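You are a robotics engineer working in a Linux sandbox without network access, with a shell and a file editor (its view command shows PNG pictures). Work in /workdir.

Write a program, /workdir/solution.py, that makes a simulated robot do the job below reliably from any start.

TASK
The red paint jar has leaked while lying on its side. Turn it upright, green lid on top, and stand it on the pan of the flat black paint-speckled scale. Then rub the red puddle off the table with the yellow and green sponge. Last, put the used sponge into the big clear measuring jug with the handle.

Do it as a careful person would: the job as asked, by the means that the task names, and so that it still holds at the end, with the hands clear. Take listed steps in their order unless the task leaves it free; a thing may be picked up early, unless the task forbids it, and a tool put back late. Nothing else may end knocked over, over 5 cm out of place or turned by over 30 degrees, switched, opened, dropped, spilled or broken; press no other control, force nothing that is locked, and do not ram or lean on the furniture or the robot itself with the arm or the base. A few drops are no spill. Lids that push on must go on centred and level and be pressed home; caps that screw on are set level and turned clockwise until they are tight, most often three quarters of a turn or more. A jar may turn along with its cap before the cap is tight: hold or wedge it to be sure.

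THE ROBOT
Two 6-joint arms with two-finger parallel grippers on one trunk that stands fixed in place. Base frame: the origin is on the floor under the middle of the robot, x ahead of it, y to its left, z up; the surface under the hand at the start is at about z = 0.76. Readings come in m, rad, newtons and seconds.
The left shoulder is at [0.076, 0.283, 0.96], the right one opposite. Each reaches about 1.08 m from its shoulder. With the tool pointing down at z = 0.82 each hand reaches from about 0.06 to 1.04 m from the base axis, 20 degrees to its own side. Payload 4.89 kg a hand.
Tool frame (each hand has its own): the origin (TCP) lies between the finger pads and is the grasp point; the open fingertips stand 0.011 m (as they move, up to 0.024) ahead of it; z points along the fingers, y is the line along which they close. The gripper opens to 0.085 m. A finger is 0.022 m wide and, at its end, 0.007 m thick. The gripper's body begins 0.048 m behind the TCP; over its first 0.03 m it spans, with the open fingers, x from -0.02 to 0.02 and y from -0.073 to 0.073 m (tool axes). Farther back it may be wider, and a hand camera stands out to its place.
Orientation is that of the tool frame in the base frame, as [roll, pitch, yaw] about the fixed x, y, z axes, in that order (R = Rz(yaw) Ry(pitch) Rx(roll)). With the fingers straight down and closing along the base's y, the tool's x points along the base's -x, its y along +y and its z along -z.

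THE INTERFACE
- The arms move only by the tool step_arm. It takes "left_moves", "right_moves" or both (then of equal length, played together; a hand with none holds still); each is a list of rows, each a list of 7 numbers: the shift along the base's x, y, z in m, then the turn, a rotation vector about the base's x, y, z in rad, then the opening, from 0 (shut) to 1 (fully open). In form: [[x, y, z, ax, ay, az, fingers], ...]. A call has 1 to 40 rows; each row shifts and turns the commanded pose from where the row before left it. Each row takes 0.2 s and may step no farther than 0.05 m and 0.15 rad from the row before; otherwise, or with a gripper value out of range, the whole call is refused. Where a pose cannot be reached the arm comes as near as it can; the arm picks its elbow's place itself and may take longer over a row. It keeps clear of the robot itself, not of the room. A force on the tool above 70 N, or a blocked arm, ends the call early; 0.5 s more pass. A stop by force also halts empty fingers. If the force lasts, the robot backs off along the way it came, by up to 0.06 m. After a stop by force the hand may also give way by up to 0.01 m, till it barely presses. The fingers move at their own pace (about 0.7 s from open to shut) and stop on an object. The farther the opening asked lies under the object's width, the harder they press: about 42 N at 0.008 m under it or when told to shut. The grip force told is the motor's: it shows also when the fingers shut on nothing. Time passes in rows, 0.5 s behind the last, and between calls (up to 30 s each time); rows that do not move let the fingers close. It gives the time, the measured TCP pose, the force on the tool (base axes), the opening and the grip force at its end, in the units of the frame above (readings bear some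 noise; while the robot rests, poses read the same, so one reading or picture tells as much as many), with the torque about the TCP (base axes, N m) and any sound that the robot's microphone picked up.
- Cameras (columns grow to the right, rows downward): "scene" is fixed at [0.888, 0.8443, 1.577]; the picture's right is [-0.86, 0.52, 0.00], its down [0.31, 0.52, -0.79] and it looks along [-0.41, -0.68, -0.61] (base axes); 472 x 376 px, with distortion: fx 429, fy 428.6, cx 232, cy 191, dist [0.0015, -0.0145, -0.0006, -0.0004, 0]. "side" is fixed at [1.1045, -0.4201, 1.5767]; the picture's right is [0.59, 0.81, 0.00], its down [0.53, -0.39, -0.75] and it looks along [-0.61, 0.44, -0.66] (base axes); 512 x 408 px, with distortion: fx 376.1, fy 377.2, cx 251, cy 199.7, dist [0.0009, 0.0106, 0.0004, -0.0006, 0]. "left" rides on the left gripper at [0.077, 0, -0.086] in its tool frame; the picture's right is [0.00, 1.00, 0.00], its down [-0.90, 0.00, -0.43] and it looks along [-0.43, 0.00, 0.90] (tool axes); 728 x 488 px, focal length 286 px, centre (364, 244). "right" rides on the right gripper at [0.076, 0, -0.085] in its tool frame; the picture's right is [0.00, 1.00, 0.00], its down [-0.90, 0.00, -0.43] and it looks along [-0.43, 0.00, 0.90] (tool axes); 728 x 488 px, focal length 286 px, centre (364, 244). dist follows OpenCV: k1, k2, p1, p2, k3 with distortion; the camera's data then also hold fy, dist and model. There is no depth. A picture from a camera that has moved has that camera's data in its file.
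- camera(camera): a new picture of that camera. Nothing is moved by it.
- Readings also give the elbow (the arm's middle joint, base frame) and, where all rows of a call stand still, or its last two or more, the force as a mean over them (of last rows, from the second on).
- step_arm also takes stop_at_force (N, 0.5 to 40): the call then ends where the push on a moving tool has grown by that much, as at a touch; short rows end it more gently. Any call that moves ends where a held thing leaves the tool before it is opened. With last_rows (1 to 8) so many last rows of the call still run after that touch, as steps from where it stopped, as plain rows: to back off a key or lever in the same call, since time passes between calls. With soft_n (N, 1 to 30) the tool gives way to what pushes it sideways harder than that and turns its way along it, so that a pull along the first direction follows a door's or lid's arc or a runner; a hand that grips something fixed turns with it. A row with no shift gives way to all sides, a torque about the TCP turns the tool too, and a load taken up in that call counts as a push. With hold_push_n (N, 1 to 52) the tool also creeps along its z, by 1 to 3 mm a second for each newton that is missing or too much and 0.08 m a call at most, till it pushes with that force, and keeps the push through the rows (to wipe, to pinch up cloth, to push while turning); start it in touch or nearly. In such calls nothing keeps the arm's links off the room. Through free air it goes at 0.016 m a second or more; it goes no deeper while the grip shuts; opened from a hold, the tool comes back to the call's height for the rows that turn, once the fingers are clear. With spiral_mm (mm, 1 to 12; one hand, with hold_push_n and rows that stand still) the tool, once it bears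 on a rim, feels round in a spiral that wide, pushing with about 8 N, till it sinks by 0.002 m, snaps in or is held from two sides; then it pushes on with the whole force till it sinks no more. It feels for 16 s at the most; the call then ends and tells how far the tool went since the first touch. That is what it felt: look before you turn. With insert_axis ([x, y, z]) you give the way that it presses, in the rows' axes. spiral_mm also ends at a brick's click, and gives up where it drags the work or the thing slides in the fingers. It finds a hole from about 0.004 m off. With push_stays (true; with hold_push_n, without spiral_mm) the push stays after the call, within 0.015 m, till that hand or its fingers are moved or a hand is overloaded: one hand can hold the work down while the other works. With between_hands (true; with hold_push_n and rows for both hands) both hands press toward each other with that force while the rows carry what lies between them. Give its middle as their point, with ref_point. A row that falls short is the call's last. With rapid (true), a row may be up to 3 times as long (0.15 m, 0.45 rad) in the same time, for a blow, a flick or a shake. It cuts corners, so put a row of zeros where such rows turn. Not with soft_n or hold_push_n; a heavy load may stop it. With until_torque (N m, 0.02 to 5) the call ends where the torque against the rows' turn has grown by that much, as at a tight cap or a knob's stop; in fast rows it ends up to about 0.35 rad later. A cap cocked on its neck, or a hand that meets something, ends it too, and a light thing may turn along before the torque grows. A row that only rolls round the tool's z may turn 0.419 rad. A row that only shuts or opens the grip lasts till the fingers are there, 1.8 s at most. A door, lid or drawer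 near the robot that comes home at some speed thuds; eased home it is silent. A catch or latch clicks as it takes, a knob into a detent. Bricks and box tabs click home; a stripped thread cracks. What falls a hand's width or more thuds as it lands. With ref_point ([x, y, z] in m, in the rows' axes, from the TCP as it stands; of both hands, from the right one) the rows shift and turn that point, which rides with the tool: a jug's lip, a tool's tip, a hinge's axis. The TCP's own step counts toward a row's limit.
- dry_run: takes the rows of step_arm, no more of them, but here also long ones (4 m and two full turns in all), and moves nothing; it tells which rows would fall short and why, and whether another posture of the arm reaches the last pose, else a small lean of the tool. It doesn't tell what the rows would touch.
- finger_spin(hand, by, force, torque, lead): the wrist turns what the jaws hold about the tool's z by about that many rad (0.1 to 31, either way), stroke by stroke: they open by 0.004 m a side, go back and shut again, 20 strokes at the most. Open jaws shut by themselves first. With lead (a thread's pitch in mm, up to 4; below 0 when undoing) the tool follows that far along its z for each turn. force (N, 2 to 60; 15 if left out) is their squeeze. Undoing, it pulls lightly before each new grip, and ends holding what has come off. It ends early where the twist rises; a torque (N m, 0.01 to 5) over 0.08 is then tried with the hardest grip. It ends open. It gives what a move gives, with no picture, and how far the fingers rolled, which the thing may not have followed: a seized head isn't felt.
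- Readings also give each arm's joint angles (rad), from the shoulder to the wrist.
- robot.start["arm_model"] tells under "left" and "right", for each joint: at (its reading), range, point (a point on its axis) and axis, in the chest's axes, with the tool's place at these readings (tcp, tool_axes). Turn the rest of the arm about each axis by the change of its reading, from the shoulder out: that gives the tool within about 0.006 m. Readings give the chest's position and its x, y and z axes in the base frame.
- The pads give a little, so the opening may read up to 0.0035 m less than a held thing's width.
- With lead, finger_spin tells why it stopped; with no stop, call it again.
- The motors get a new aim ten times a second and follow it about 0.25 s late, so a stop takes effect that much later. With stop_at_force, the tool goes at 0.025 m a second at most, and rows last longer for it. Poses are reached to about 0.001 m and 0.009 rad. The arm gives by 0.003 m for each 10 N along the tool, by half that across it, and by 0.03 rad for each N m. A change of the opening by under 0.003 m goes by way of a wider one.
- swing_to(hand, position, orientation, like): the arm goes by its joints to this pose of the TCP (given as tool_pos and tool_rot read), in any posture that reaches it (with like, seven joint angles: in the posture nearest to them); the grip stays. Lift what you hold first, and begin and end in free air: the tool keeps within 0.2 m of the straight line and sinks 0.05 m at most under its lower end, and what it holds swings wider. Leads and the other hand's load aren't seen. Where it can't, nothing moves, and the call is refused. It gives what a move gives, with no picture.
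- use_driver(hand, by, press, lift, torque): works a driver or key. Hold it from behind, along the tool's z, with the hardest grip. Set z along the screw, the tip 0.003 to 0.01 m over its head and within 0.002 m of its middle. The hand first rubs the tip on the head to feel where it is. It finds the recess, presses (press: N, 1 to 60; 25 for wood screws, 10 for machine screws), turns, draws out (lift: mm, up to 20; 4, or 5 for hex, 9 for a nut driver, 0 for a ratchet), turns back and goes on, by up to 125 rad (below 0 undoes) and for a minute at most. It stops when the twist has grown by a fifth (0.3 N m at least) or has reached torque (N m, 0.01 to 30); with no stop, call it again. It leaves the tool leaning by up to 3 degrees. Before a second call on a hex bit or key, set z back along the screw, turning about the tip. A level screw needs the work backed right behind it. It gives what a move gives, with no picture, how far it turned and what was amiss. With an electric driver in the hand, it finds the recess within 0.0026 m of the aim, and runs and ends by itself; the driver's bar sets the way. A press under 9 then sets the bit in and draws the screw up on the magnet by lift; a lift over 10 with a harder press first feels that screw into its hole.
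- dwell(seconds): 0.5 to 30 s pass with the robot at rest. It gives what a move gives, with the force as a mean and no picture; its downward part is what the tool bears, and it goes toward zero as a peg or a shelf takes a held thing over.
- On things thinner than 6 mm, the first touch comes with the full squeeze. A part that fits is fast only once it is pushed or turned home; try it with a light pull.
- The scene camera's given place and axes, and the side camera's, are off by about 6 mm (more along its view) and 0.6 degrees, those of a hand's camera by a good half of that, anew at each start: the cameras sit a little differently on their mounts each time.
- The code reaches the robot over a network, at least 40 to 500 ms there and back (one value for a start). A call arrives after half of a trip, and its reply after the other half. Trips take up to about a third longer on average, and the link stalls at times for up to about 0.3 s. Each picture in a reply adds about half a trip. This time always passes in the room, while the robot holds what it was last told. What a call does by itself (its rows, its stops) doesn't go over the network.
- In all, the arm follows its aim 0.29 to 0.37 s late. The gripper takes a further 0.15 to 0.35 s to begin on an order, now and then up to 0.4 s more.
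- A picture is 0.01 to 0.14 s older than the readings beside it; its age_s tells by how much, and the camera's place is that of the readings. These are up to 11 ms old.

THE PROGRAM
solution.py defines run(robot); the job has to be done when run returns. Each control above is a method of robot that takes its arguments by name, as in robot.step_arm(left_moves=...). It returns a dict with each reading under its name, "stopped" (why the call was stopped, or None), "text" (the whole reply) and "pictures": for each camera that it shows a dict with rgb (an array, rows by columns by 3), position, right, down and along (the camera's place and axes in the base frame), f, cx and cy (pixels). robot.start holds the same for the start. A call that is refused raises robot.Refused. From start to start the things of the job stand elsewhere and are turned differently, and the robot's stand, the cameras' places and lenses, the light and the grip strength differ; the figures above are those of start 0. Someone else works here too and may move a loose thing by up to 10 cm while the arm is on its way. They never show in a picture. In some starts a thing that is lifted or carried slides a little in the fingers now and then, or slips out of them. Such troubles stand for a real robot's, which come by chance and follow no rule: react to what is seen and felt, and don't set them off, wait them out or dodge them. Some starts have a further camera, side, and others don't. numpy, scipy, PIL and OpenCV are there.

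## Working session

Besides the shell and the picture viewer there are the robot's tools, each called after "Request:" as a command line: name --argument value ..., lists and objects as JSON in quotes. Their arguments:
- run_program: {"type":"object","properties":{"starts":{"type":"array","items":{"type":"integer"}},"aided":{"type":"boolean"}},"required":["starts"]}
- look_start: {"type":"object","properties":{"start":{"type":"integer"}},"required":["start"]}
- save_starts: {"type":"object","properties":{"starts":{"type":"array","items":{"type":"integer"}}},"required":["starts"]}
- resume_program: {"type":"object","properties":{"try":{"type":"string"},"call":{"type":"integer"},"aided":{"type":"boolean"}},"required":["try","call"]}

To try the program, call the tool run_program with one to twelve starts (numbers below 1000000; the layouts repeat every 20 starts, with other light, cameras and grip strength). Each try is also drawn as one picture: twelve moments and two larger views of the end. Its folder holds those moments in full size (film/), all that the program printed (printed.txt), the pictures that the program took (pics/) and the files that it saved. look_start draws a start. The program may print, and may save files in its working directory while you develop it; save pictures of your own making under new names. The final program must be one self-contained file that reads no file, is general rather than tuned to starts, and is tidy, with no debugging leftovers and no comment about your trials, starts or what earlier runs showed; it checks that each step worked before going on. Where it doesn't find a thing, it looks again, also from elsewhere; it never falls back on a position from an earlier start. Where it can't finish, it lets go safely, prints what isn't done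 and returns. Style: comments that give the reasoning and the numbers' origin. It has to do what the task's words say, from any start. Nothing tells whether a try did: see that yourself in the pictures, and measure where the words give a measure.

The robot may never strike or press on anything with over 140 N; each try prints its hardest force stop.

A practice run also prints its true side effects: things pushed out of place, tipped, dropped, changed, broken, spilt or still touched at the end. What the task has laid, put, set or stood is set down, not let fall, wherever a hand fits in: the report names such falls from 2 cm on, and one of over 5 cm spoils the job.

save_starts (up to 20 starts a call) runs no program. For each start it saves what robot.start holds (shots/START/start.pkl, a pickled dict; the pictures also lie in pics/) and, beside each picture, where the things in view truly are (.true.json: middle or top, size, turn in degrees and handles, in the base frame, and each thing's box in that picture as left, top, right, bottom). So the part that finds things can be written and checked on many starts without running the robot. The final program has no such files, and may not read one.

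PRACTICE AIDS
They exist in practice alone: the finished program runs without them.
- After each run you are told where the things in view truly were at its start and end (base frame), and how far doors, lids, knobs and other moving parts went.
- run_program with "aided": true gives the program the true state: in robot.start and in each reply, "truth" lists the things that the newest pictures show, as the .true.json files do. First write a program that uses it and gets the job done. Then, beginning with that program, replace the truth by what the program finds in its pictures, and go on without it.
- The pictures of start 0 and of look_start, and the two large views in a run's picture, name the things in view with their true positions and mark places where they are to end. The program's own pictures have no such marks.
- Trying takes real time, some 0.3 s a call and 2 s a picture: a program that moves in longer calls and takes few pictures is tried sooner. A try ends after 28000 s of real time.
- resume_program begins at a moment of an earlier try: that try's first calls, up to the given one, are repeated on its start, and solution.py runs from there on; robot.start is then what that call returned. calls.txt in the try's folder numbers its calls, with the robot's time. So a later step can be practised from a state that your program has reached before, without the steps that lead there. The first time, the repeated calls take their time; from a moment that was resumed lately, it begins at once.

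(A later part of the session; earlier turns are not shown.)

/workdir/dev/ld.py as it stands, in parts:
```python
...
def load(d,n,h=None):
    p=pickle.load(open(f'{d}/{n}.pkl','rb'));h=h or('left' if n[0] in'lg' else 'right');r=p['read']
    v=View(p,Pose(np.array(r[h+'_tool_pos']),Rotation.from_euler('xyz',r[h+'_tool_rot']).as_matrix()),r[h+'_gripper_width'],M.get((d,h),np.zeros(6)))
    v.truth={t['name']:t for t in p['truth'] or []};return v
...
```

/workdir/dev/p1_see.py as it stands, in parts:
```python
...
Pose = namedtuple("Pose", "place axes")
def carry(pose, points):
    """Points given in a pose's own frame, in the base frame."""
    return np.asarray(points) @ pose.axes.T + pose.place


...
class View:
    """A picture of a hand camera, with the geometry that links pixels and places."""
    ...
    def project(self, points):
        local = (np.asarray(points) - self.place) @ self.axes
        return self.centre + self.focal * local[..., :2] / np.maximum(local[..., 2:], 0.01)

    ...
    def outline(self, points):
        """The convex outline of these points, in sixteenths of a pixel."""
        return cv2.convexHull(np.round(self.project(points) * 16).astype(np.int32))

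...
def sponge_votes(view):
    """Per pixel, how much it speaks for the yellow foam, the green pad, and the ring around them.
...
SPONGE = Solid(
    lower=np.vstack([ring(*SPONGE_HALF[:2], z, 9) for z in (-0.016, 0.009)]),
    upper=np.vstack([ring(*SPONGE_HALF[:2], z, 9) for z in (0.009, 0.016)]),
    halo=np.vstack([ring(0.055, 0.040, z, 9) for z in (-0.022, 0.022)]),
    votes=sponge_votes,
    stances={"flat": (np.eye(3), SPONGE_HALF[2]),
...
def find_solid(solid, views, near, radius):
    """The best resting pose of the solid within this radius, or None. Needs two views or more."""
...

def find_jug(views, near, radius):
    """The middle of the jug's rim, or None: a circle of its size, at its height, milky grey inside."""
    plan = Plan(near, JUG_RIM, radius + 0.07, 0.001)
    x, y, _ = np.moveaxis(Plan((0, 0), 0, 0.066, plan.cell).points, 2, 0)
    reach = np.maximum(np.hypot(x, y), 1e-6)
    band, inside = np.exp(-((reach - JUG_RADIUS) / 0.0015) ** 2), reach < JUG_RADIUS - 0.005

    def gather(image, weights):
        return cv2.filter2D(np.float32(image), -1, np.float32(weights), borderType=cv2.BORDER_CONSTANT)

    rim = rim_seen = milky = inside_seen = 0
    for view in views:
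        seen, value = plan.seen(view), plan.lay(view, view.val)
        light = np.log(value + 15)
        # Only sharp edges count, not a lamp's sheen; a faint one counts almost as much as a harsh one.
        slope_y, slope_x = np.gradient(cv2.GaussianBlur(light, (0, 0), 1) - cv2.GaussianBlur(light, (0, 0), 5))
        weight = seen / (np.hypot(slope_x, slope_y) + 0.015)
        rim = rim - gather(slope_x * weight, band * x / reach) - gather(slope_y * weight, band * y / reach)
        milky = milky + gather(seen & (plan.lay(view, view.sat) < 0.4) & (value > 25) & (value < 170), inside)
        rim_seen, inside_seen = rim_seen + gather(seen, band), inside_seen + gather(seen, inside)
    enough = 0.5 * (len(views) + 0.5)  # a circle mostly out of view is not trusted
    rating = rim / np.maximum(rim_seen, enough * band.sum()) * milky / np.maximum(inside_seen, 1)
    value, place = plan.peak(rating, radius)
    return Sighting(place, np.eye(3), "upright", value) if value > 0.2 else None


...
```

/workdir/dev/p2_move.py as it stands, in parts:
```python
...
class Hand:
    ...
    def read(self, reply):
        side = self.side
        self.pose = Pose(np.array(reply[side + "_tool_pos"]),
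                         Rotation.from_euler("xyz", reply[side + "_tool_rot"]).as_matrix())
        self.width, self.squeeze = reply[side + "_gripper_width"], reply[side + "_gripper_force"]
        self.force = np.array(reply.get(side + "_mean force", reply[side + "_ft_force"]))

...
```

```bash
cd /workdir/runs/013_start0 && grep -n "SETBACK" trace.txt; n=$(grep -n "> fetch_sponge" trace.txt | head -1 | cut -d: -f1); tail -n +$n trace.txt | grep -v "look v" | cut -c1-190 | head -150
```

```text
142:108 163.1 SETBACK the right hand lost what it held
187:143 246.8 SETBACK the right hand lost what it held
275:211 374.2 SETBACK the left arm can't reach there
 99 148.9 > fetch_sponge
100 148.9 > take_sponge
102 153.5     r 15 [ 0.522 -0.085  0.966] F [-0.1  0.3 -0. ] w 0.0851 0.0   
103 155.2     r 5 [ 0.521 -0.087  0.854] F [-0.   0.1 -0.6] w 0.0851 0.1   
104 155.2 = confirm sponge flat [ 0.521 -0.091  0.794] x84 z-180 q0.80
105 156.9     r 4 [ 0.52  -0.092  0.834] F [ 0.1  0.2 -0. ] w 0.0851 0.0   
106 159.3     r 9 [ 0.519 -0.087  0.809] F [ 0.   0.1 -0.1] w 0.0851 0.0 {'stop_at_force': 4}  
107 161.8     r 4 [ 0.519 -0.087  0.81 ] F [-0.   0.   2.9] w 0.0391 3.6   
108 163.1     r 6 [ 0.519 -0.088  0.821] F [-0.4  0.3  0.8] w 0.0384 0.0  stopped in row 4 (right hand): the held thing left the tool; the commanded pose is now the 
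108 163.1 SETBACK the right hand lost what it held
108 163.1 > recover
108 163.1 > let_go
109 164.3     l 3 [0.501 0.42  1.141] F [0.3 0.1 0.2] w 0.085 0.1   
110 165.8     l 4 [0.501 0.42  1.141] F [0.1 0.  0.2] w 0.085 0.1   
111 167.5     l 5 [0.501 0.42  1.183] F [ 0.1 -0.3  0.2] w 0.085 0.1   
112 169.0     l 4 [0.501 0.42  1.183] F [-0.2  0.2 -0.1] w 0.085 0.1   
113 170.2     r 3 [ 0.519 -0.088  0.821] F [ 0.1 -0.1  0. ] w 0.0384 0.0   
114 172.1     r 4 [ 0.519 -0.088  0.821] F [-0.   0.1  0.2] w 0.0511 0.1   
115 173.8     r 5 [ 0.519 -0.088  0.86 ] F [-0.   0.   0.3] w 0.0511 0.0   
116 176.1     r 8 [ 0.517 -0.088  0.966] F [-0.  -0.2  0.2] w 0.0511 0.0   
117 178.2     r 4 [ 0.517 -0.088  0.966] F [-0.   0.1  0.1] w 0.0853 0.1   
117 178.2 > wipe_puddle
117 178.2 > locate
119 181.9     r 15 [ 0.551 -0.031  1.01 ] F [-0.   0.2  0.1] w 0.0853 0.0   
120 181.9 TRUTH sponge [0.526, -0.084, 0.776] None None
122 183.8     r 5 [ 0.549 -0.151  1.009] F [ 0.1 -0.8  0.2] w 0.0853 0.2   
123 183.8 = find sponge flat [ 0.521 -0.087  0.794] x84 z-180 q0.77
123 183.8 > fetch_sponge
124 183.8 > take_sponge
126 188.3     r 15 [ 0.524 -0.087  0.967] F [-0.1 -0.  -0.2] w 0.0853 0.0   
127 190.0     r 5 [ 0.516 -0.086  0.856] F [ 0.1 -0.1 -0.6] w 0.0853 0.1   
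128 190.0 = confirm sponge flat [ 0.524 -0.091  0.794] x84 z-180 q0.79
129 191.7     r 4 [ 0.525 -0.091  0.833] F [ 0.4 -0.   0.1] w 0.0853 0.0   
130 194.1     r 9 [ 0.525 -0.091  0.808] F [ 0.3 -0.  -0.1] w 0.0853 0.0 {'stop_at_force': 4}  
131 196.4     r 4 [ 0.525 -0.091  0.81 ] F [ 0.1 -0.1  3.2] w 0.0389 3.9   
132 198.3     r 6 [ 0.525 -0.09   0.838] F [ 0.2 -0.2 -0.2] w 0.0385 2.5   
132 198.3 > rub
132 198.3 > carry_sponge
133 201.9     r 15 [ 0.553 -0.27   0.821] F [-0.2 -0.2 -0.3] w 0.0385 2.4   
134 201.9 TRUTH sponge [0.559, -0.27, 0.781] None None
134 201.9 = find_held held [-0.005  0.     0.042] x180 z39 q0.80
135 203.4     r 3 [ 0.549 -0.27   0.816] F [0.2 0.2 0.7] w 0.0385 1.9   
136 204.9     r 14 [ 0.549 -0.269  0.812] F [ 0.7 -0.8  2.6] w 0.0387 2.9 {'stop_at_force': 3} stopped in row 5 (right hand): the force on the tool changed by as much as was asked; the  
137 206.2     r 3 [ 0.549 -0.269  0.812] F [ 0.5 -0.2  2.9] w 0.0387 3.2   
138 214.9     r 40 [ 0.549 -0.268  0.806] F [-0.1  3.   7.3] w 0.0387 4.3 {'hold_push_n': 7}  
139 223.6     r 40 [ 0.535 -0.222  0.806] F [ 0.5 -4.   6.4] w 0.0387 3.9 {'hold_push_n': 7}  
140 232.3     r 40 [ 0.54  -0.24   0.806] F [ 1.7 -3.5  7. ] w 0.0387 3.6 {'hold_push_n': 7}  
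141 241.0     r 40 [ 0.553 -0.251  0.806] F [ 0.4 -3.6  7. ] w 0.0387 4.0 {'hold_push_n': 7}  
142 245.4     r 19 [ 0.548 -0.271  0.805] F [-0.6 -4.1  7.5] w 0.0387 3.8 {'hold_push_n': 7}  
143 246.8     r 6 [ 0.547 -0.268  0.82 ] F [0.6 0.2 0.1] w 0.0382 0.0  stopped in row 4 (right hand): the held thing left the tool; the commanded pose is now the 
143 246.8 SETBACK the right hand lost what it held
143 246.8 > recover
143 246.8 > let_go
144 248.1     l 3 [0.501 0.42  1.182] F [ 0.3  0.1 -0. ] w 0.085 0.0   
145 249.6     l 4 [0.501 0.42  1.182] F [ 0.1 -0.   0. ] w 0.085 0.1   
146 251.2     l 5 [0.5   0.42  1.223] F [-0.4 -0.   0.4] w 0.085 0.1   
147 252.7     l 4 [0.501 0.42  1.223] F [0.1 0.  0.1] w 0.085 0.0   
148 254.0     r 3 [ 0.547 -0.268  0.82 ] F [ 0.1 -0.   0.1] w 0.0382 0.0   
149 255.9     r 4 [ 0.547 -0.268  0.82 ] F [0.1 0.  0. ] w 0.0507 0.1   
150 257.6     r 5 [ 0.547 -0.269  0.861] F [ 0.2 -0.2  0.4] w 0.0507 0.1   
151 259.8     r 8 [ 0.548 -0.269  0.966] F [0.  0.1 0. ] w 0.0507 0.1   
152 261.9     r 4 [ 0.548 -0.269  0.966] F [-0.  -0.1  0. ] w 0.0851 0.1   
152 261.9 > wipe_puddle
152 261.9 > locate
154 263.8     r 6 [ 0.555 -0.151  1.01 ] F [-0.1  0.6  0. ] w 0.0851 0.0   
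155 263.8 TRUTH sponge [0.556, -0.267, 0.776] None None
157 265.9     r 6 [ 0.551 -0.032  1.008] F [ 0.2  0.9 -0.1] w 0.0851 0.0   
158 265.9 = find sponge flat [ 0.553 -0.268  0.776] x-4 z-180 q0.72
160 269.2     r 7 [ 0.584 -0.206  1.008] F [-0.1 -0.6  0.2] w 0.0851 0.0   
163 271.3     r 6 [ 0.581 -0.327  1.014] F [-0.2 -0.4 -0.2] w 0.0851 0.2   
164 271.3 = find sponge flat [ 0.553 -0.268  0.776] x-3 z-180 q0.82
164 271.3 > fetch_sponge
165 271.3 > take_sponge
167 273.7     r 5 [ 0.556 -0.267  0.965] F [ 0.   0.4 -0.2] w 0.0851 0.2   
168 275.6     r 6 [ 0.552 -0.267  0.837] F [ 0.7  0.  -0.3] w 0.0851 0.0   
169 275.6 = confirm sponge flat [ 0.553 -0.267  0.776] x-3 z-180 q0.81
170 277.2     r 4 [ 0.552 -0.268  0.813] F [ 0.2 -0.3 -0.5] w 0.0851 0.1   
171 279.5     r 8 [ 0.553 -0.268  0.789] F [0.1 0.3 0.2] w 0.0851 0.2 {'stop_at_force': 4}  
172 282.0     r 4 [ 0.554 -0.269  0.792] F [-0.1  0.4  4.1] w 0.0398 9.1   
173 283.9     r 6 [ 0.554 -0.268  0.82 ] F [ 0.1  0.2 -0.3] w 0.0395 7.1   
173 283.9 > rub
173 283.9 > carry_sponge
174 285.1     r 3 [ 0.553 -0.269  0.82 ] F [-0.1  0.   0. ] w 0.0395 7.1   
175 285.1 TRUTH sponge [0.555, -0.27, 0.798] None None
175 285.1 = find_held held [0.001 0.    0.022] x180 z141 q0.82
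176 286.6     r 3 [ 0.555 -0.269  0.815] F [ 0.3  0.2 -0.2] w 0.0395 7.6   
177 289.7     r 17 [ 0.555 -0.269  0.796] F [-0.1  0.   1. ] w 0.0395 7.3 {'stop_at_force': 3} stopped in row 13 (right hand): the force on the tool changed by as much as was asked; the 
178 291.0     r 3 [ 0.554 -0.269  0.797] F [ 0.5 -0.1  1.7] w 0.0395 8.0   
179 299.6     r 40 [ 0.555 -0.267  0.79 ] F [0.1 3.2 6.8] w 0.0397 9.2 {'hold_push_n': 7}  
180 308.3     r 40 [ 0.541 -0.221  0.789] F [ 1.  -3.9  6.3] w 0.0397 9.4 {'hold_push_n': 7}  
181 317.0     r 40 [ 0.546 -0.239  0.789] F [ 1.4 -4.7  7.2] w 0.0397 9.4 {'hold_push_n': 7}  
182 325.7     r 40 [ 0.559 -0.251  0.789] F [ 0.7 -4.   6.9] w 0.0397 9.0 {'hold_push_n': 7}  
183 330.2     r 19 [ 0.554 -0.27   0.789] F [-0.6 -3.4  7.3] w 0.0397 10.1 {'hold_push_n': 7}  
184 332.1     r 6 [ 0.553 -0.268  0.815] F [-0.  -0.1  0.1] w 0.0394 6.6   
185 334.5     r 9 [ 0.662 -0.273  0.883] F [ 0.5  0.2 -0.2] w 0.0394 7.3   
186 334.5 TRUTH sponge [0.664, -0.273, 0.861] None None
186 334.5 = find_traces None
186 334.5 > persist
186 334.5 > stow_sponge
186 334.5 > hand_over
186 334.5 > carry_sponge
187 337.5     r 11 [ 0.554 -0.161  0.828] F [-0.2  0.4 -0.2] w 0.0394 7.2   
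188 337.5 TRUTH sponge [0.557, -0.161, 0.806] None None
188 337.5 = find_held held [0.002 0.    0.021] x180 z141 q0.85
189 341.8     r 17 [ 0.553 -0.164  0.855] F [-0.1  0.1 -0.3] w 0.0394 7.0   
190 343.6     l 4 [0.501 0.42  1.223] F [-0.1 -0.   0. ] w 0.0644 0.1   
192 347.4     l 15 [ 0.551 -0.005  0.983] F [ 0.2 -1.  -0. ] w 0.0644 0.0   
193 349.7     l 8 [ 0.555 -0.09   0.903] F [ 0.2 -0.2 -0.4] w 0.0644 0.2   
194 350.9     l 3 [ 0.554 -0.089  0.9  ] F [ 0.   0.  -0.2] w 0.0644 0.1   
195 352.2     r 3 [ 0.552 -0.164  0.855] F [-0.2  0.1 -0.2] w 0.0394 7.2   
196 355.5     l 13 [ 0.55  -0.119  0.871] F [-0.1 -0.1 -0.1] w 0.0644 0.0 {'stop_at_force': 4}  
197 357.8     l 4 [ 0.55  -0.119  0.871] F [0.1 1.  0.4] w 0.0226 7.4   
198 359.8     r 4 [ 0.552 -0.164  0.855] F [ 0.  -0.3 -0.4] w 0.0767 0.1   
199 362.3     r 9 [ 0.551 -0.234  0.926] F [-0.2 -0.2 -0. ] w 0.0767 0.0   
200 362.3 TRUTH sponge [0.554, -0.148, 0.842] None None
200 362.3 = find_held held [-0.003  0.     0.045] x-175 z90 q0.42
201 364.4     r 4 [ 0.551 -0.234  0.926] F [ 0.1 -0.1  0. ] w 0.085 0.0   
201 364.4 > lower_into_jug
202 367.0     l 10 [ 0.55  -0.12   1.031] F [-0.2  0.4  0.3] w 0.0226 7.2   
202 367.0 > locate
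202 367.0 > park
204 368.4     r 3 [ 0.553 -0.233  0.967] F [-0.5 -0.2  0.4] w 0.085 0.1   
205 372.5     r 17 [ 0.499 -0.322  1.138] F [-0.1 -0.3  0.5] w 0.085 0.0   
207 374.2     l 5 [ 0.55  -0.22   1.071] F [-0.4 -0.5  0.4] w 0.0226 7.0   
208 374.2 TRUTH sponge [0.554, -0.22, 1.031] None None
209 374.2    dry {'left hand would fall short': 'row 1 (row 1: the arm would meet the other arm; short by 0.081 m and 0.0 rad; no clear posture reaches the last pose from here; it does with 
210 374.2    dry {'left hand would fall short': 'row 1 (row 1: the arm would meet the other arm; short by 0.117 m and 0.209 rad; no clear posture reaches the last pose from here; it does wit
211 374.2    dry {'left hand would fall short': 'row 1 (row 1: the arm would meet the other arm; short by 0.174 m and 0.419 rad; another posture of the arm reaches the last pose)'}
211 374.2 SETBACK the left arm can't reach there
211 374.2 > park
213 376.4     l 5 [ 0.551 -0.109  1.07 ] F [-0.3  0.8 -0.3] w 0.0226 7.3   
214 376.4 TRUTH sponge [0.555, -0.109, 1.03] None None
216 378.2     l 5 [0.55  0.007 1.073] F [-0.1  0.7 -0.5] w 0.0226 6.5   
217 378.2 TRUTH sponge [0.554, 0.007, 1.033] None None
217 378.2 = find jug None
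219 380.3     l 5 [0.55  0.119 1.069] F [-0.3  0.9  0. ] w 0.0226 7.2   
220 380.3 TRUTH sponge [0.555, 0.119, 1.029] None None
222 382.4     l 6 [0.552 0.244 1.067] F [ 0.1  0.7 -0. ] w 0.0226 6.3   
223 382.4 TRUTH sponge [0.557, 0.244, 1.026] None None
223 382.4 = find jug None
225 384.4     l 5 [0.548 0.361 1.072] F [-0.2  0.8 -0.1] w 0.0226 7.0   
226 384.4 TRUTH sponge [0.552, 0.361, 1.032] None None
228 386.3     l 5 [0.55  0.479 1.069] F [-0.1  0.5 -0.3] w 0.0226 6.8   
229 386.3 TRUTH sponge [0.555, 0.479, 1.029] None None
229 386.3 = find jug upright [0.537 0.501 0.905] x0 z-180 q0.47
231 388.1     l 4 [0.568 0.44  1.069] F [ 0.2 -0.2 -0.1] w 0.0226 7.0   
232 388.1 TRUTH sponge [0.573, 0.44, 1.029] None None
234 390.2     l 6 [0.566 0.561 1.067] F [ 0.   0.6 -0.2] w 0.0226 7.5   
235 390.2 TRUTH sponge [0.57, 0.561, 1.026] None None
235 390.2 = find jug upright [0.537 0.501 0.905] x0 z-180 q0.62
```

View /workdir/runs/013_start0/film.png

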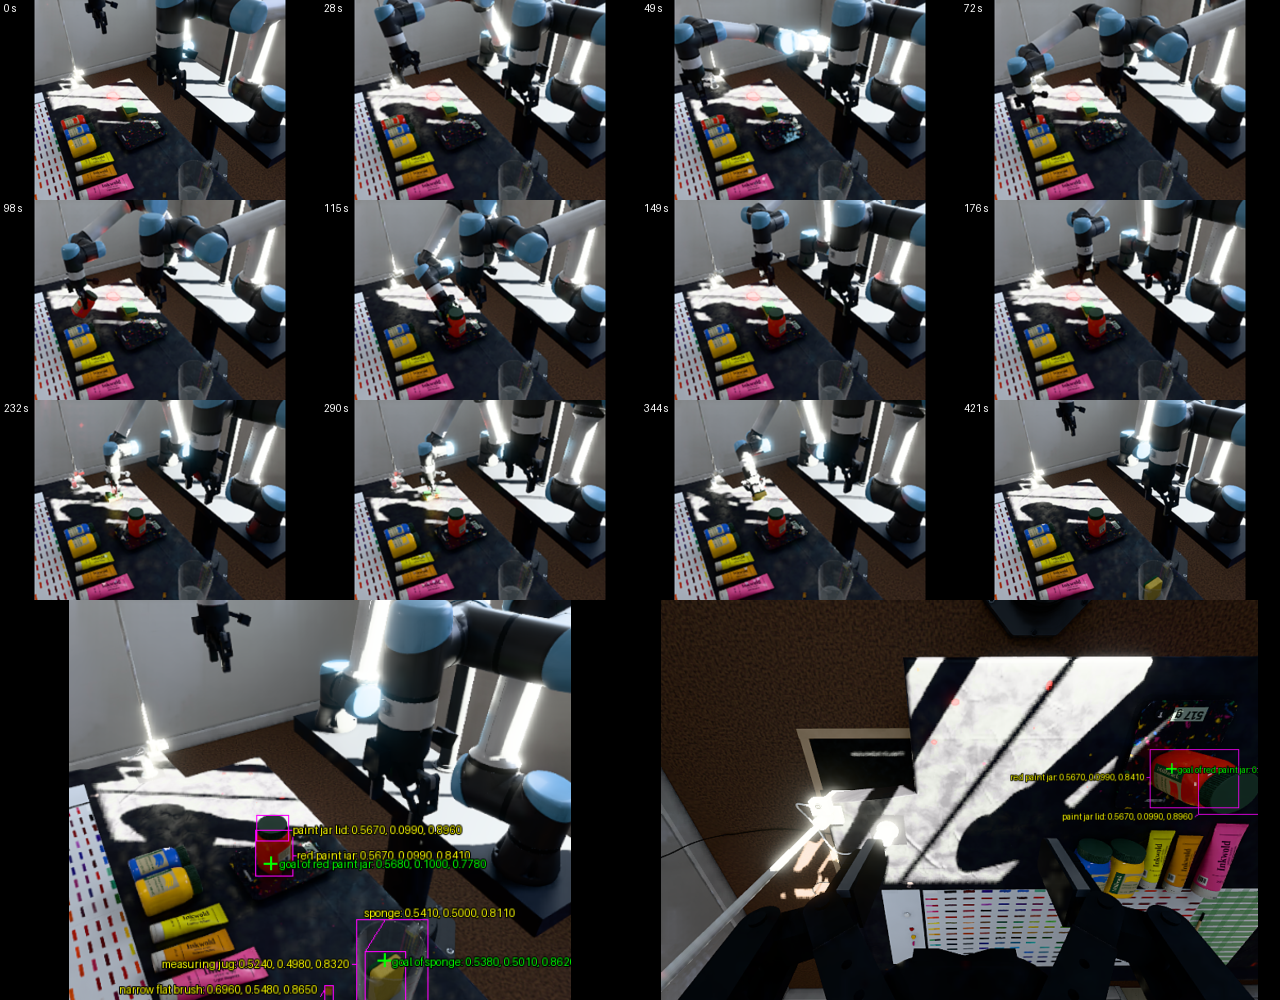

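```bash
cd /workdir && cat > dev/lv.py <<'E'
import pickle,glob,time,sys,os
exec(open('/workdir/dev/p1_see.py').read())
np.set_printoptions(precision=3,suppress=True,linewidth=200)
def lv(d,n):
    f=glob.glob(f'{d}/v{int(n):03d}?.pkl')[0];p=pickle.load(open(f,'rb'))
    v=View(p['picture'],Pose(*p['tool']),p['width'],p['mount']);v.truth={t['name']:t for t in p['truth'] or []};v.width=p['width'];return v
def draw(v,solid=None,pose=None,gain=1.0,crop=None,zoom=2):
    im=np.uint8(np.clip(255*(v.rgb/255.)**(1/gain),0,255))[...,::-1].copy()
    im=cv2.resize(im,None,fx=zoom,fy=zoom,interpolation=cv2.INTER_CUBIC)
    if solid:
        for part,c in((solid.lower,(255,0,255)),(solid.upper,(255,255,0))):
            cv2.polylines(im,[np.int32(v.outline(carry(pose,part))*zoom)],True,c,1,cv2.LINE_AA,4)
    if crop is not None:
        c=np.int32(v.project(crop[0])*zoom);r=crop[1]*zoom
        im=cv2.copyMakeBorder(im,r,r,r,r,cv2.BORDER_CONSTANT);c=np.clip(c,0,np.array(im.shape[1::-1])-2*r);im=im[c[1]:c[1]+2*r,c[0]:c[0]+2*r]
    return im
def sheet(ims,cols,out='dev/v.png'):
    h=max(i.shape[0] for i in ims);w=max(i.shape[1] for i in ims)
    ims=[cv2.copyMakeBorder(i,0,h-i.shape[0],0,w-i.shape[1],cv2.BORDER_CONSTANT) for i in ims]
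    while len(ims)%cols:ims.append(np.zeros_like(ims[0]))
    cv2.imwrite(out,np.vstack([np.hstack(ims[i:i+cols]) for i in range(0,len(ims),cols)]))
E
grep -n "look v\|find sponge\|confirm sponge" runs/013_start0/trace.txt | sed -n 20,36p; for s in 2 12 13; do grep "sponge" runs/013_start$s/trace.txt | grep "= \|TRUTH" | head -4; done
python - <<'E'
exec(open('/workdir/dev/lv.py').read())
d='runs/013_start0';vs=[lv(d,n) for n in (24,25,26)]
s=find_solid(SPONGE,vs[:2],np.array([.52,-.085,.76]),.2);print(s.place,s.quality)
ims=[draw(v,SPONGE,s,1.6,(s.place,70 if i<2 else 140),4 if i<2 else 2) for i,v in enumerate(vs)]
for i,v in enumerate(vs):
    seed,(f,p,_)=sponge_votes(v);v.rgb=np.uint8(np.dstack([(f>0)*255,((f>0)|(p>0))*255,(p==0)*255]));ims.append(draw(v,SPONGE,s,1,(s.place,70 if i<2 else 140),4 if i<2 else 2))
sheet(ims,3)
E
```

```text
109: 81 133.9   look v019r
114: 84 136.0   look v020r
116: 87 138.1   look v021r
122: 90 142.5   look v022r
124: 93 144.5   look v023r
128: 96 146.8   look v024r
130: 99 148.9   look v025r
131: 99 148.9 = find sponge flat [ 0.518 -0.086  0.794] x84 z-180 q0.77
136:104 155.2   look v026r
137:104 155.2 = confirm sponge flat [ 0.521 -0.091  0.794] x84 z-180 q0.80
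158:120 181.9   look v027r
160:123 183.8   look v028r
161:123 183.8 = find sponge flat [ 0.521 -0.087  0.794] x84 z-180 q0.77
166:128 190.0   look v029r
167:128 190.0 = confirm sponge flat [ 0.524 -0.091  0.794] x84 z-180 q0.79
176:134 201.9   look v030r
203:155 263.8   look v031r
  4   4.9 TRUTH sponge [0.498, -0.169, 0.776] None None
 20  34.2 = find sponge flat [ 0.498 -0.169  0.776] x125 z-180 q0.77
 99 153.1 = find sponge flat [ 0.497 -0.17   0.776] x-53 z-180 q0.80
104 159.1 = confirm sponge flat [ 0.497 -0.168  0.776] x-53 z-180 q0.79
  4   5.6 TRUTH sponge [0.615, -0.139, 0.776] None None
 20  38.8 = find sponge flat [ 0.616 -0.137  0.776] x145 z-180 q0.67
100 177.9 = find sponge flat [ 0.616 -0.138  0.776] x147 z-180 q0.70
105 184.7 = confirm sponge flat [ 0.614 -0.137  0.776] x144 z-180 q0.76
  4   5.1 TRUTH sponge [0.5, -0.038, 0.776] None None
 20  35.8 = find sponge flat [ 0.501 -0.04   0.776] x95 z-180 q0.83
107 171.1 = find sponge flat [ 0.499 -0.039  0.776] x93 z-180 q0.78
112 178.2 = confirm sponge flat [ 0.5   -0.036  0.776] x95 z-180 q0.89
[ 0.518 -0.086  0.794] 0.7746390752306244
```

View /workdir/dev/v.png

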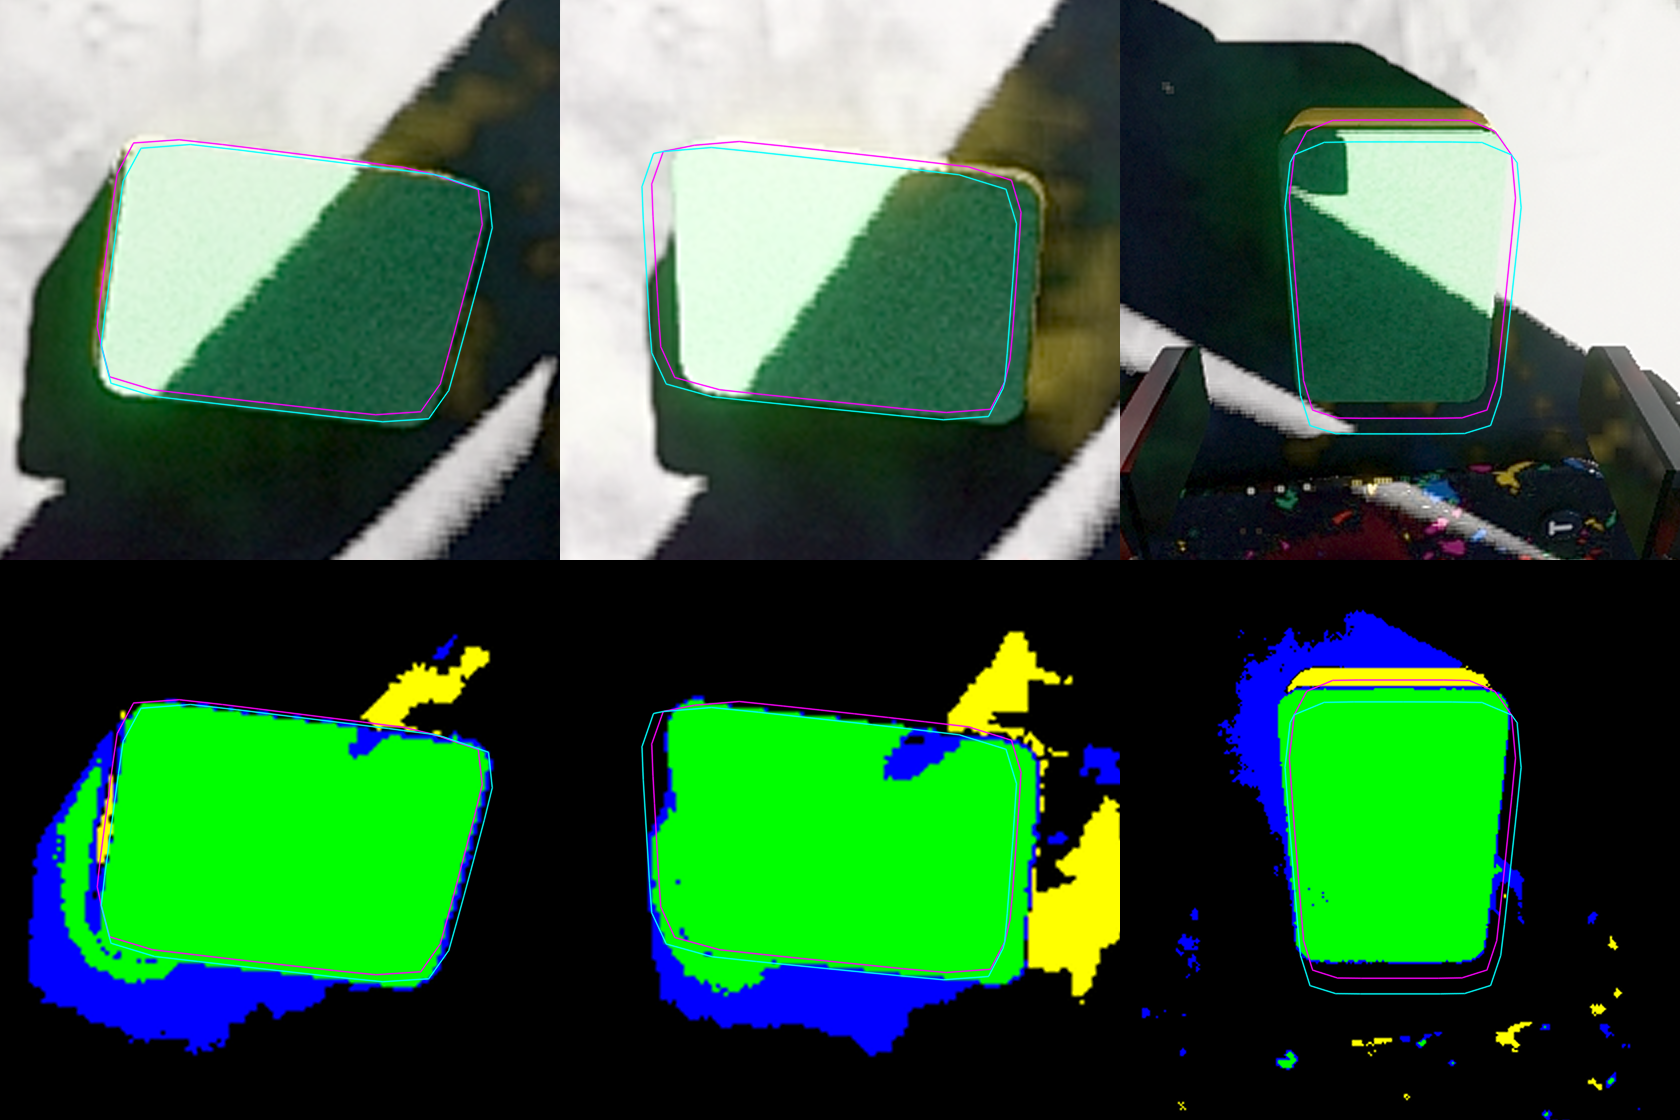

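```bash
cd /workdir && ls -l --time-style=full-iso runs/013_start*/v001l.pkl runs/013_start*/trace.txt | cut -c30-; for s in 2 12 13; do n=$(grep -n "> hand_over" runs/013_start$s/trace.txt | head -1 | cut -d: -f1); [ $s = 2 ] && tail -n +$n runs/013_start$s/trace.txt | cut -c1-170; done
python - <<'E'
exec(open('/workdir/dev/lv.py').read())
import re
ims=[]
for s in (0,2,12,13):
    d=f'runs/013_start{s}';t=open(d+'/trace.txt').read();t=t[t.index(' held ['  ,t.rindex('find_jug',0,t.index('> stow_sponge',t.index('> lower_into_jug')) ) if False else t.index('> lower_into_jug')):]
    t=t[re.search(r'\d held \[',t).start():];ns=re.findall(r'look v(\d+)',t)[:5]
    for n in ns:
        v=lv(d,n);ims.append(draw(v,gain=1.5,zoom=1)[110:440,200:530])
sheet(ims,5)
E
```

```text
606 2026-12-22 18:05:26.856962430 +0000 runs/013_start0/trace.txt
096 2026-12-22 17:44:59.801840781 +0000 runs/013_start0/v001l.pkl
909 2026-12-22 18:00:02.957448468 +0000 runs/013_start12/trace.txt
096 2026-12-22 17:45:01.181226478 +0000 runs/013_start12/v001l.pkl
356 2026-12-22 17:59:20.465864935 +0000 runs/013_start13/trace.txt
015 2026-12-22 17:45:00.398066437 +0000 runs/013_start13/v001l.pkl
630 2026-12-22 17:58:28.498859606 +0000 runs/013_start2/trace.txt
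014 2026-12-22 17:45:00.132137147 +0000 runs/013_start2/v001l.pkl
121 221.5 > hand_over
121 221.5 > carry_sponge
122 224.7     r 11 [ 0.602 -0.212  0.829] F [ 0.   0.  -0.1] w 0.0402 6.8   
123 224.7 TRUTH sponge [0.604, -0.212, 0.807] None None
123 224.7   look v029r
123 224.7 = find_held held [0.001 0.    0.02 ] x-180 z-42 q0.86
124 229.1     r 17 [ 0.602 -0.212  0.855] F [-0.1  0.  -0.2] w 0.0402 6.8   
125 231.1     l 4 [0.5   0.42  1.141] F [ 0.2  0.  -0.4] w 0.0643 0.1   
127 235.0     l 15 [ 0.602 -0.055  0.986] F [ 0.4 -0.8  0.2] w 0.0643 0.1   
128 237.4     l 8 [ 0.603 -0.137  0.901] F [ 0.4 -0.3 -0.2] w 0.0643 0.0   
129 238.8     r 3 [ 0.602 -0.212  0.854] F [ 0.  -0.  -0.2] w 0.0402 6.7   
130 242.2     l 13 [ 0.603 -0.166  0.872] F [-0.  -0.   0.4] w 0.0643 0.0 {'stop_at_force': 4}  
131 244.5     l 4 [ 0.603 -0.166  0.872] F [-0.   1.1  0.2] w 0.0222 7.1   
132 246.7     r 4 [ 0.602 -0.212  0.854] F [-0.3 -0.3 -0.2] w 0.0764 0.1   
133 249.3     r 9 [ 0.603 -0.282  0.926] F [-0.4 -0.2 -0.2] w 0.0768 0.1   
134 249.3 TRUTH sponge [0.601, -0.197, 0.841] None None
134 249.3   look v030r
134 249.3 = find_held held [0.002 0.    0.046] x159 z90 q0.60
135 251.5     r 4 [ 0.603 -0.282  0.926] F [-0.2  0.   0.1] w 0.085 0.0   
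135 251.5 > lower_into_jug
136 254.3     l 10 [ 0.603 -0.166  1.029] F [-0.2  0.7  0.1] w 0.0222 6.7   
136 254.3 > locate
138 257.4     l 11 [0.552 0.175 1.07 ] F [-0.2  0.6 -0.1] w 0.0222 6.6   
139 257.4 TRUTH sponge [0.551, 0.175, 1.027] None None
139 257.4   look v031l
141 259.7     l 6 [0.554 0.295 1.07 ] F [-0.1  0.7 -0. ] w 0.0222 7.5   
142 259.7 TRUTH sponge [0.553, 0.295, 1.027] None None
142 259.7   look v032l
142 259.7 = find jug upright [0.523 0.235 0.905] x0 z-180 q0.60
143 262.2     l 7 [0.522 0.235 1.02 ] F [-0.2 -0.3 -0. ] w 0.0222 7.0   
144 262.2 TRUTH sponge [0.52, 0.235, 0.977] None None
144 262.2   look v033l
144 262.2 = find_held held [0.001 0.    0.041] x159 z90 q0.54
144 262.2 = find_jug upright [0.522 0.235 0.905] x0 z-180 q0.53
145 269.6     l 32 [0.522 0.235 0.872] F [0.1 0.2 0. ] w 0.0222 7.2 {'stop_at_force': 2.5}  
145 269.6 held [0.001 0.    0.041] [-0.026  1.     0.005  0.01   0.005 -1.    -1.    -0.026 -0.01 ]
146 269.6 TRUTH sponge [0.521, 0.235, 0.829] None None
146 269.6   look v034l
147 271.6     l 4 [0.522 0.235 0.872] F [-0.1 -0.  -0.1] w 0.0364 0.1   
148 271.6 TRUTH sponge [0.52, 0.235, 0.811] None None
148 271.6   look v035l
149 274.1     l 8 [0.522 0.236 0.892] F [ 0.  -0.1  0.2] w 0.0364 0.3   
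150 274.1   look v036l
151 276.5     l 4 [0.522 0.236 0.892] F [-0.  -0.1 -0. ] w 0.0474 0.0   
152 276.5   look v037l
153 279.7     l 11 [0.523 0.235 1.02 ] F [-0.1  0.1  0.2] w 0.0474 0.1   
154 279.7   look v038l
155 282.0     l 4 [0.523 0.235 1.02 ] F [ 0.  -0.2  0.1] w 0.0851 0.0   
155 282.0 > stow_sponge
155 282.0 > sponge_in_jug
155 282.0 > locate
157 283.9     l 5 [0.553 0.175 1.071] F [-0.  -0.4  0.3] w 0.0851 0.1   
158 283.9   look v039l
160 286.2     l 6 [0.553 0.295 1.069] F [-0.1  0.6  0.2] w 0.0851 0.1   
161 286.2   look v040l
161 286.2 = find jug upright [0.523 0.235 0.905] x0 z-180 q0.45
163 288.4     l 5 [0.584 0.235 1.02 ] F [ 0.2 -0.4  0.1] w 0.0851 0.1   
164 288.4   look v041l
164 288.4 = sponge_shows 0.002516
164 288.4 > park
166 291.1     l 8 [0.498 0.42  1.141] F [-0.6  0.6  0.5] w 0.0851 0.0   
166 291.1 > park
168 292.6     r 3 [ 0.603 -0.281  0.965] F [-0.4  0.1  0.8] w 0.085 0.0   
169 296.8     r 17 [ 0.498 -0.321  1.141] F [-0.2 -0.3  0.3] w 0.085 0.0   
```

View /workdir/dev/v.png

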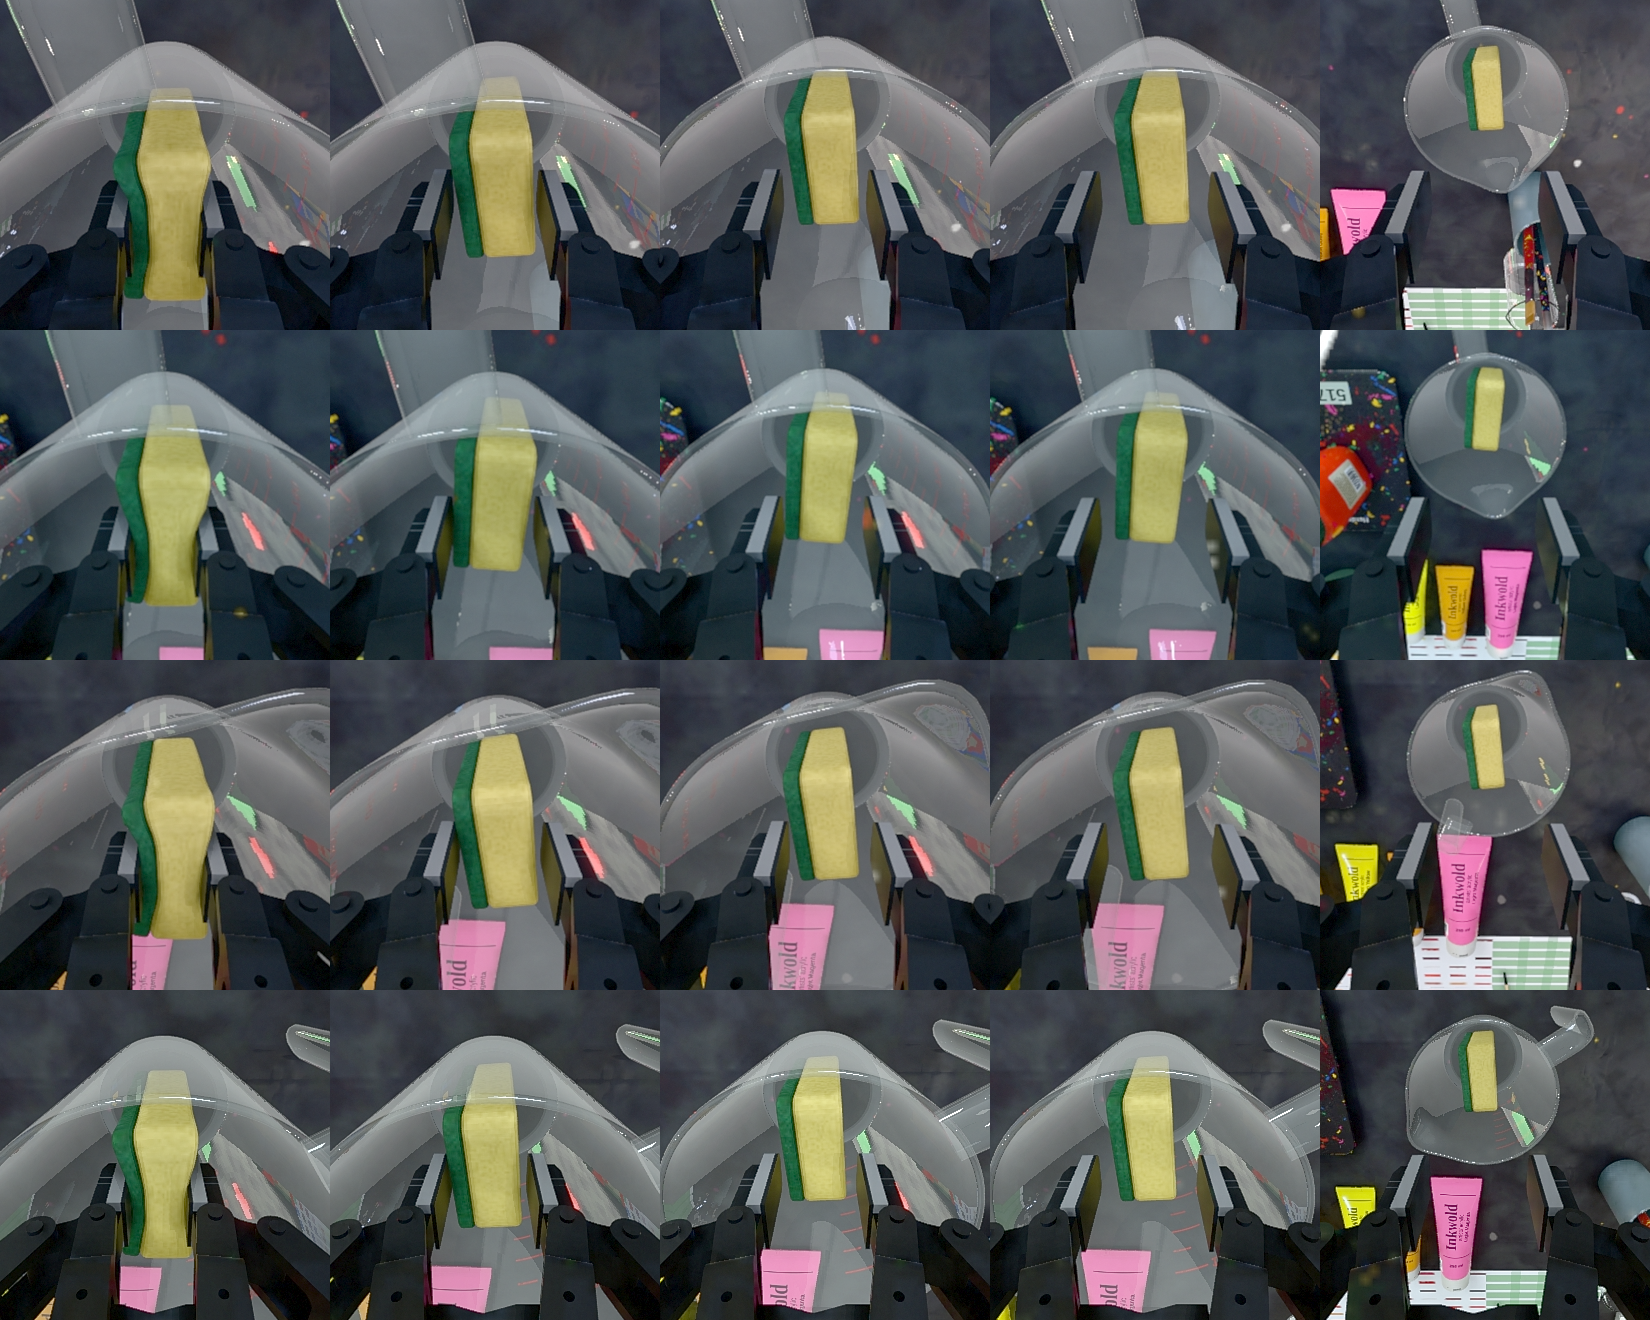

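```bash
cd /workdir && ls -l --time-style=+%T runs/013_start2/v*.pkl | awk '{print $6, $7}' | sed 's/runs.013_start2.//;s/.pkl//' | tr '\n' ' '; echo; ls -l --time-style=+%T runs/012_start0/v*.pkl | awk '{print $6, $7}' | sed 's/runs.012_start0.//;s/.pkl//' | tr '\n' ' '; echo; sed -n 1,125p runs/013_start2/trace.txt | grep -n "SETBACK\|= \|stopped" | cut -c1-150 | head -40; nproc; uptime
```

```text
17:45:00 v001l 17:45:10 v002l 17:45:18 v003l 17:45:22 v004l 17:45:36 v005r 17:45:42 v006r 17:45:47 v007r 17:45:51 v008r 17:46:19 v009r 17:46:26 v010r 17:46:41 v011l 17:46:47 v012l 17:47:06 v013r 17:47:34 v014r 17:48:11 v015r 17:48:28 v016l 17:48:31 v017r 17:49:13 v018r 17:49:16 v019r 17:49:21 v020r 17:49:24 v021r 17:49:33 v022r 17:49:37 v023r 17:49:41 v024r 17:49:46 v025r 17:49:59 v026r 17:50:45 v027r 17:54:30 v028r 17:54:42 v029r 17:56:17 v030r 17:56:50 v031l 17:57:01 v032l 17:57:12 v033l 17:57:43 v034l 17:57:52 v035l 17:58:02 v036l 17:58:05 v037l 17:58:09 v038l 17:58:14 v039l 17:58:17 v040l 17:58:20 v041l 
17:04:35 v001l 17:04:45 v002l 17:04:52 v003l 17:04:57 v004l 17:05:14 v005r 17:05:20 v006r 17:05:26 v007r 17:05:30 v008r 17:06:01 v009r 17:06:06 v010r 17:06:20 v011l 17:06:24 v012l 17:06:40 v013r 17:07:08 v014r 17:07:45 v015r 17:07:58 v016l 17:07:59 v017r 17:09:01 v018r 17:09:06 v019r 17:09:13 v020r 17:09:17 v021r 17:09:30 v022r 17:09:34 v023r 17:09:38 v024r 17:09:43 v025r 17:09:52 v026r 17:10:31 v027r 17:14:05 v028r 17:14:14 v029r 17:16:24 v030r 17:16:35 v031r 17:18:43 v032r 17:18:53 v033r 17:21:24 v034r 17:21:34 v035r 17:23:56 v036r 17:24:03 v037r 17:26:40 v038r 17:26:50 v039r 17:29:15 v040r 17:29:32 v041r 17:31:36 v042r 17:31:44 v043r 17:33:50 v044r 17:33:59 v045r 17:35:55 v046r 
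16: 10  16.0 = find_mount [ 0.001  0.     0.002 -0.    -0.002 -0.002]
17: 10  16.0 = find jug upright [0.523 0.235 0.905] x0 z-180 q0.29
29: 20  34.2 = find_mount [ 0.003 -0.001 -0.001 -0.007  0.005 -0.001]
30: 20  34.2 = find jar lying [ 0.861 -0.14   0.796] x-0 z-0 q0.54
31: 20  34.2 = find scale flat [0.6   0.048 0.778] x0 z-180 q0.83
32: 20  34.2 = find puddle Patch(place=array([ 0.6  , -0.318,  0.76 ]), half=array([0.038, 0.05 ]), area=np.float64(0.00614))
33: 20  34.2 = find sponge flat [ 0.498 -0.169  0.776] x125 z-180 q0.77
42: 27  49.4 = find jar lying [ 0.862 -0.14   0.796] x0 z0 q0.55
50: 35  58.9 = find scale flat [0.6   0.048 0.778] x0 z-180 q0.84
57: 41  68.7 = confirm jar lying [ 0.862 -0.14   0.796] x-0 z-0 q0.59
58: 41  68.7 = crowded_side [ 0.006  1.    -0.   ]
72: 54  89.0 = confirm jar lying [ 0.861 -0.172  0.796] x-1 z-1 q0.64
73: 54  89.0 = crowded_side None
86: 62 107.1 = find_held None
92: 66 112.7 = find scale flat [0.6   0.048 0.778] x0 z-180 q0.44
94: 67 117.0     r 25 [0.622 0.035 0.851] F [ 0.5  0.  -2.8] w 0.0738 19.3 {'stop_at_force': 3} stopped in row 11 (right hand): the force on the tool 
110: 81 137.2 = find jar upright [0.617 0.048 0.841] x27 z-180 q0.73
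116: 87 141.5 = find scale flat [0.6   0.048 0.778] x0 z-180 q0.50
124: 93 148.3 = find puddle Patch(place=array([ 0.602, -0.319,  0.76 ]), half=array([0.038, 0.049]), area=np.float64(0.005716))
2
 18:13:25 up  4:08,  0 users,  load average: 0.05, 0.03, 0.03
```

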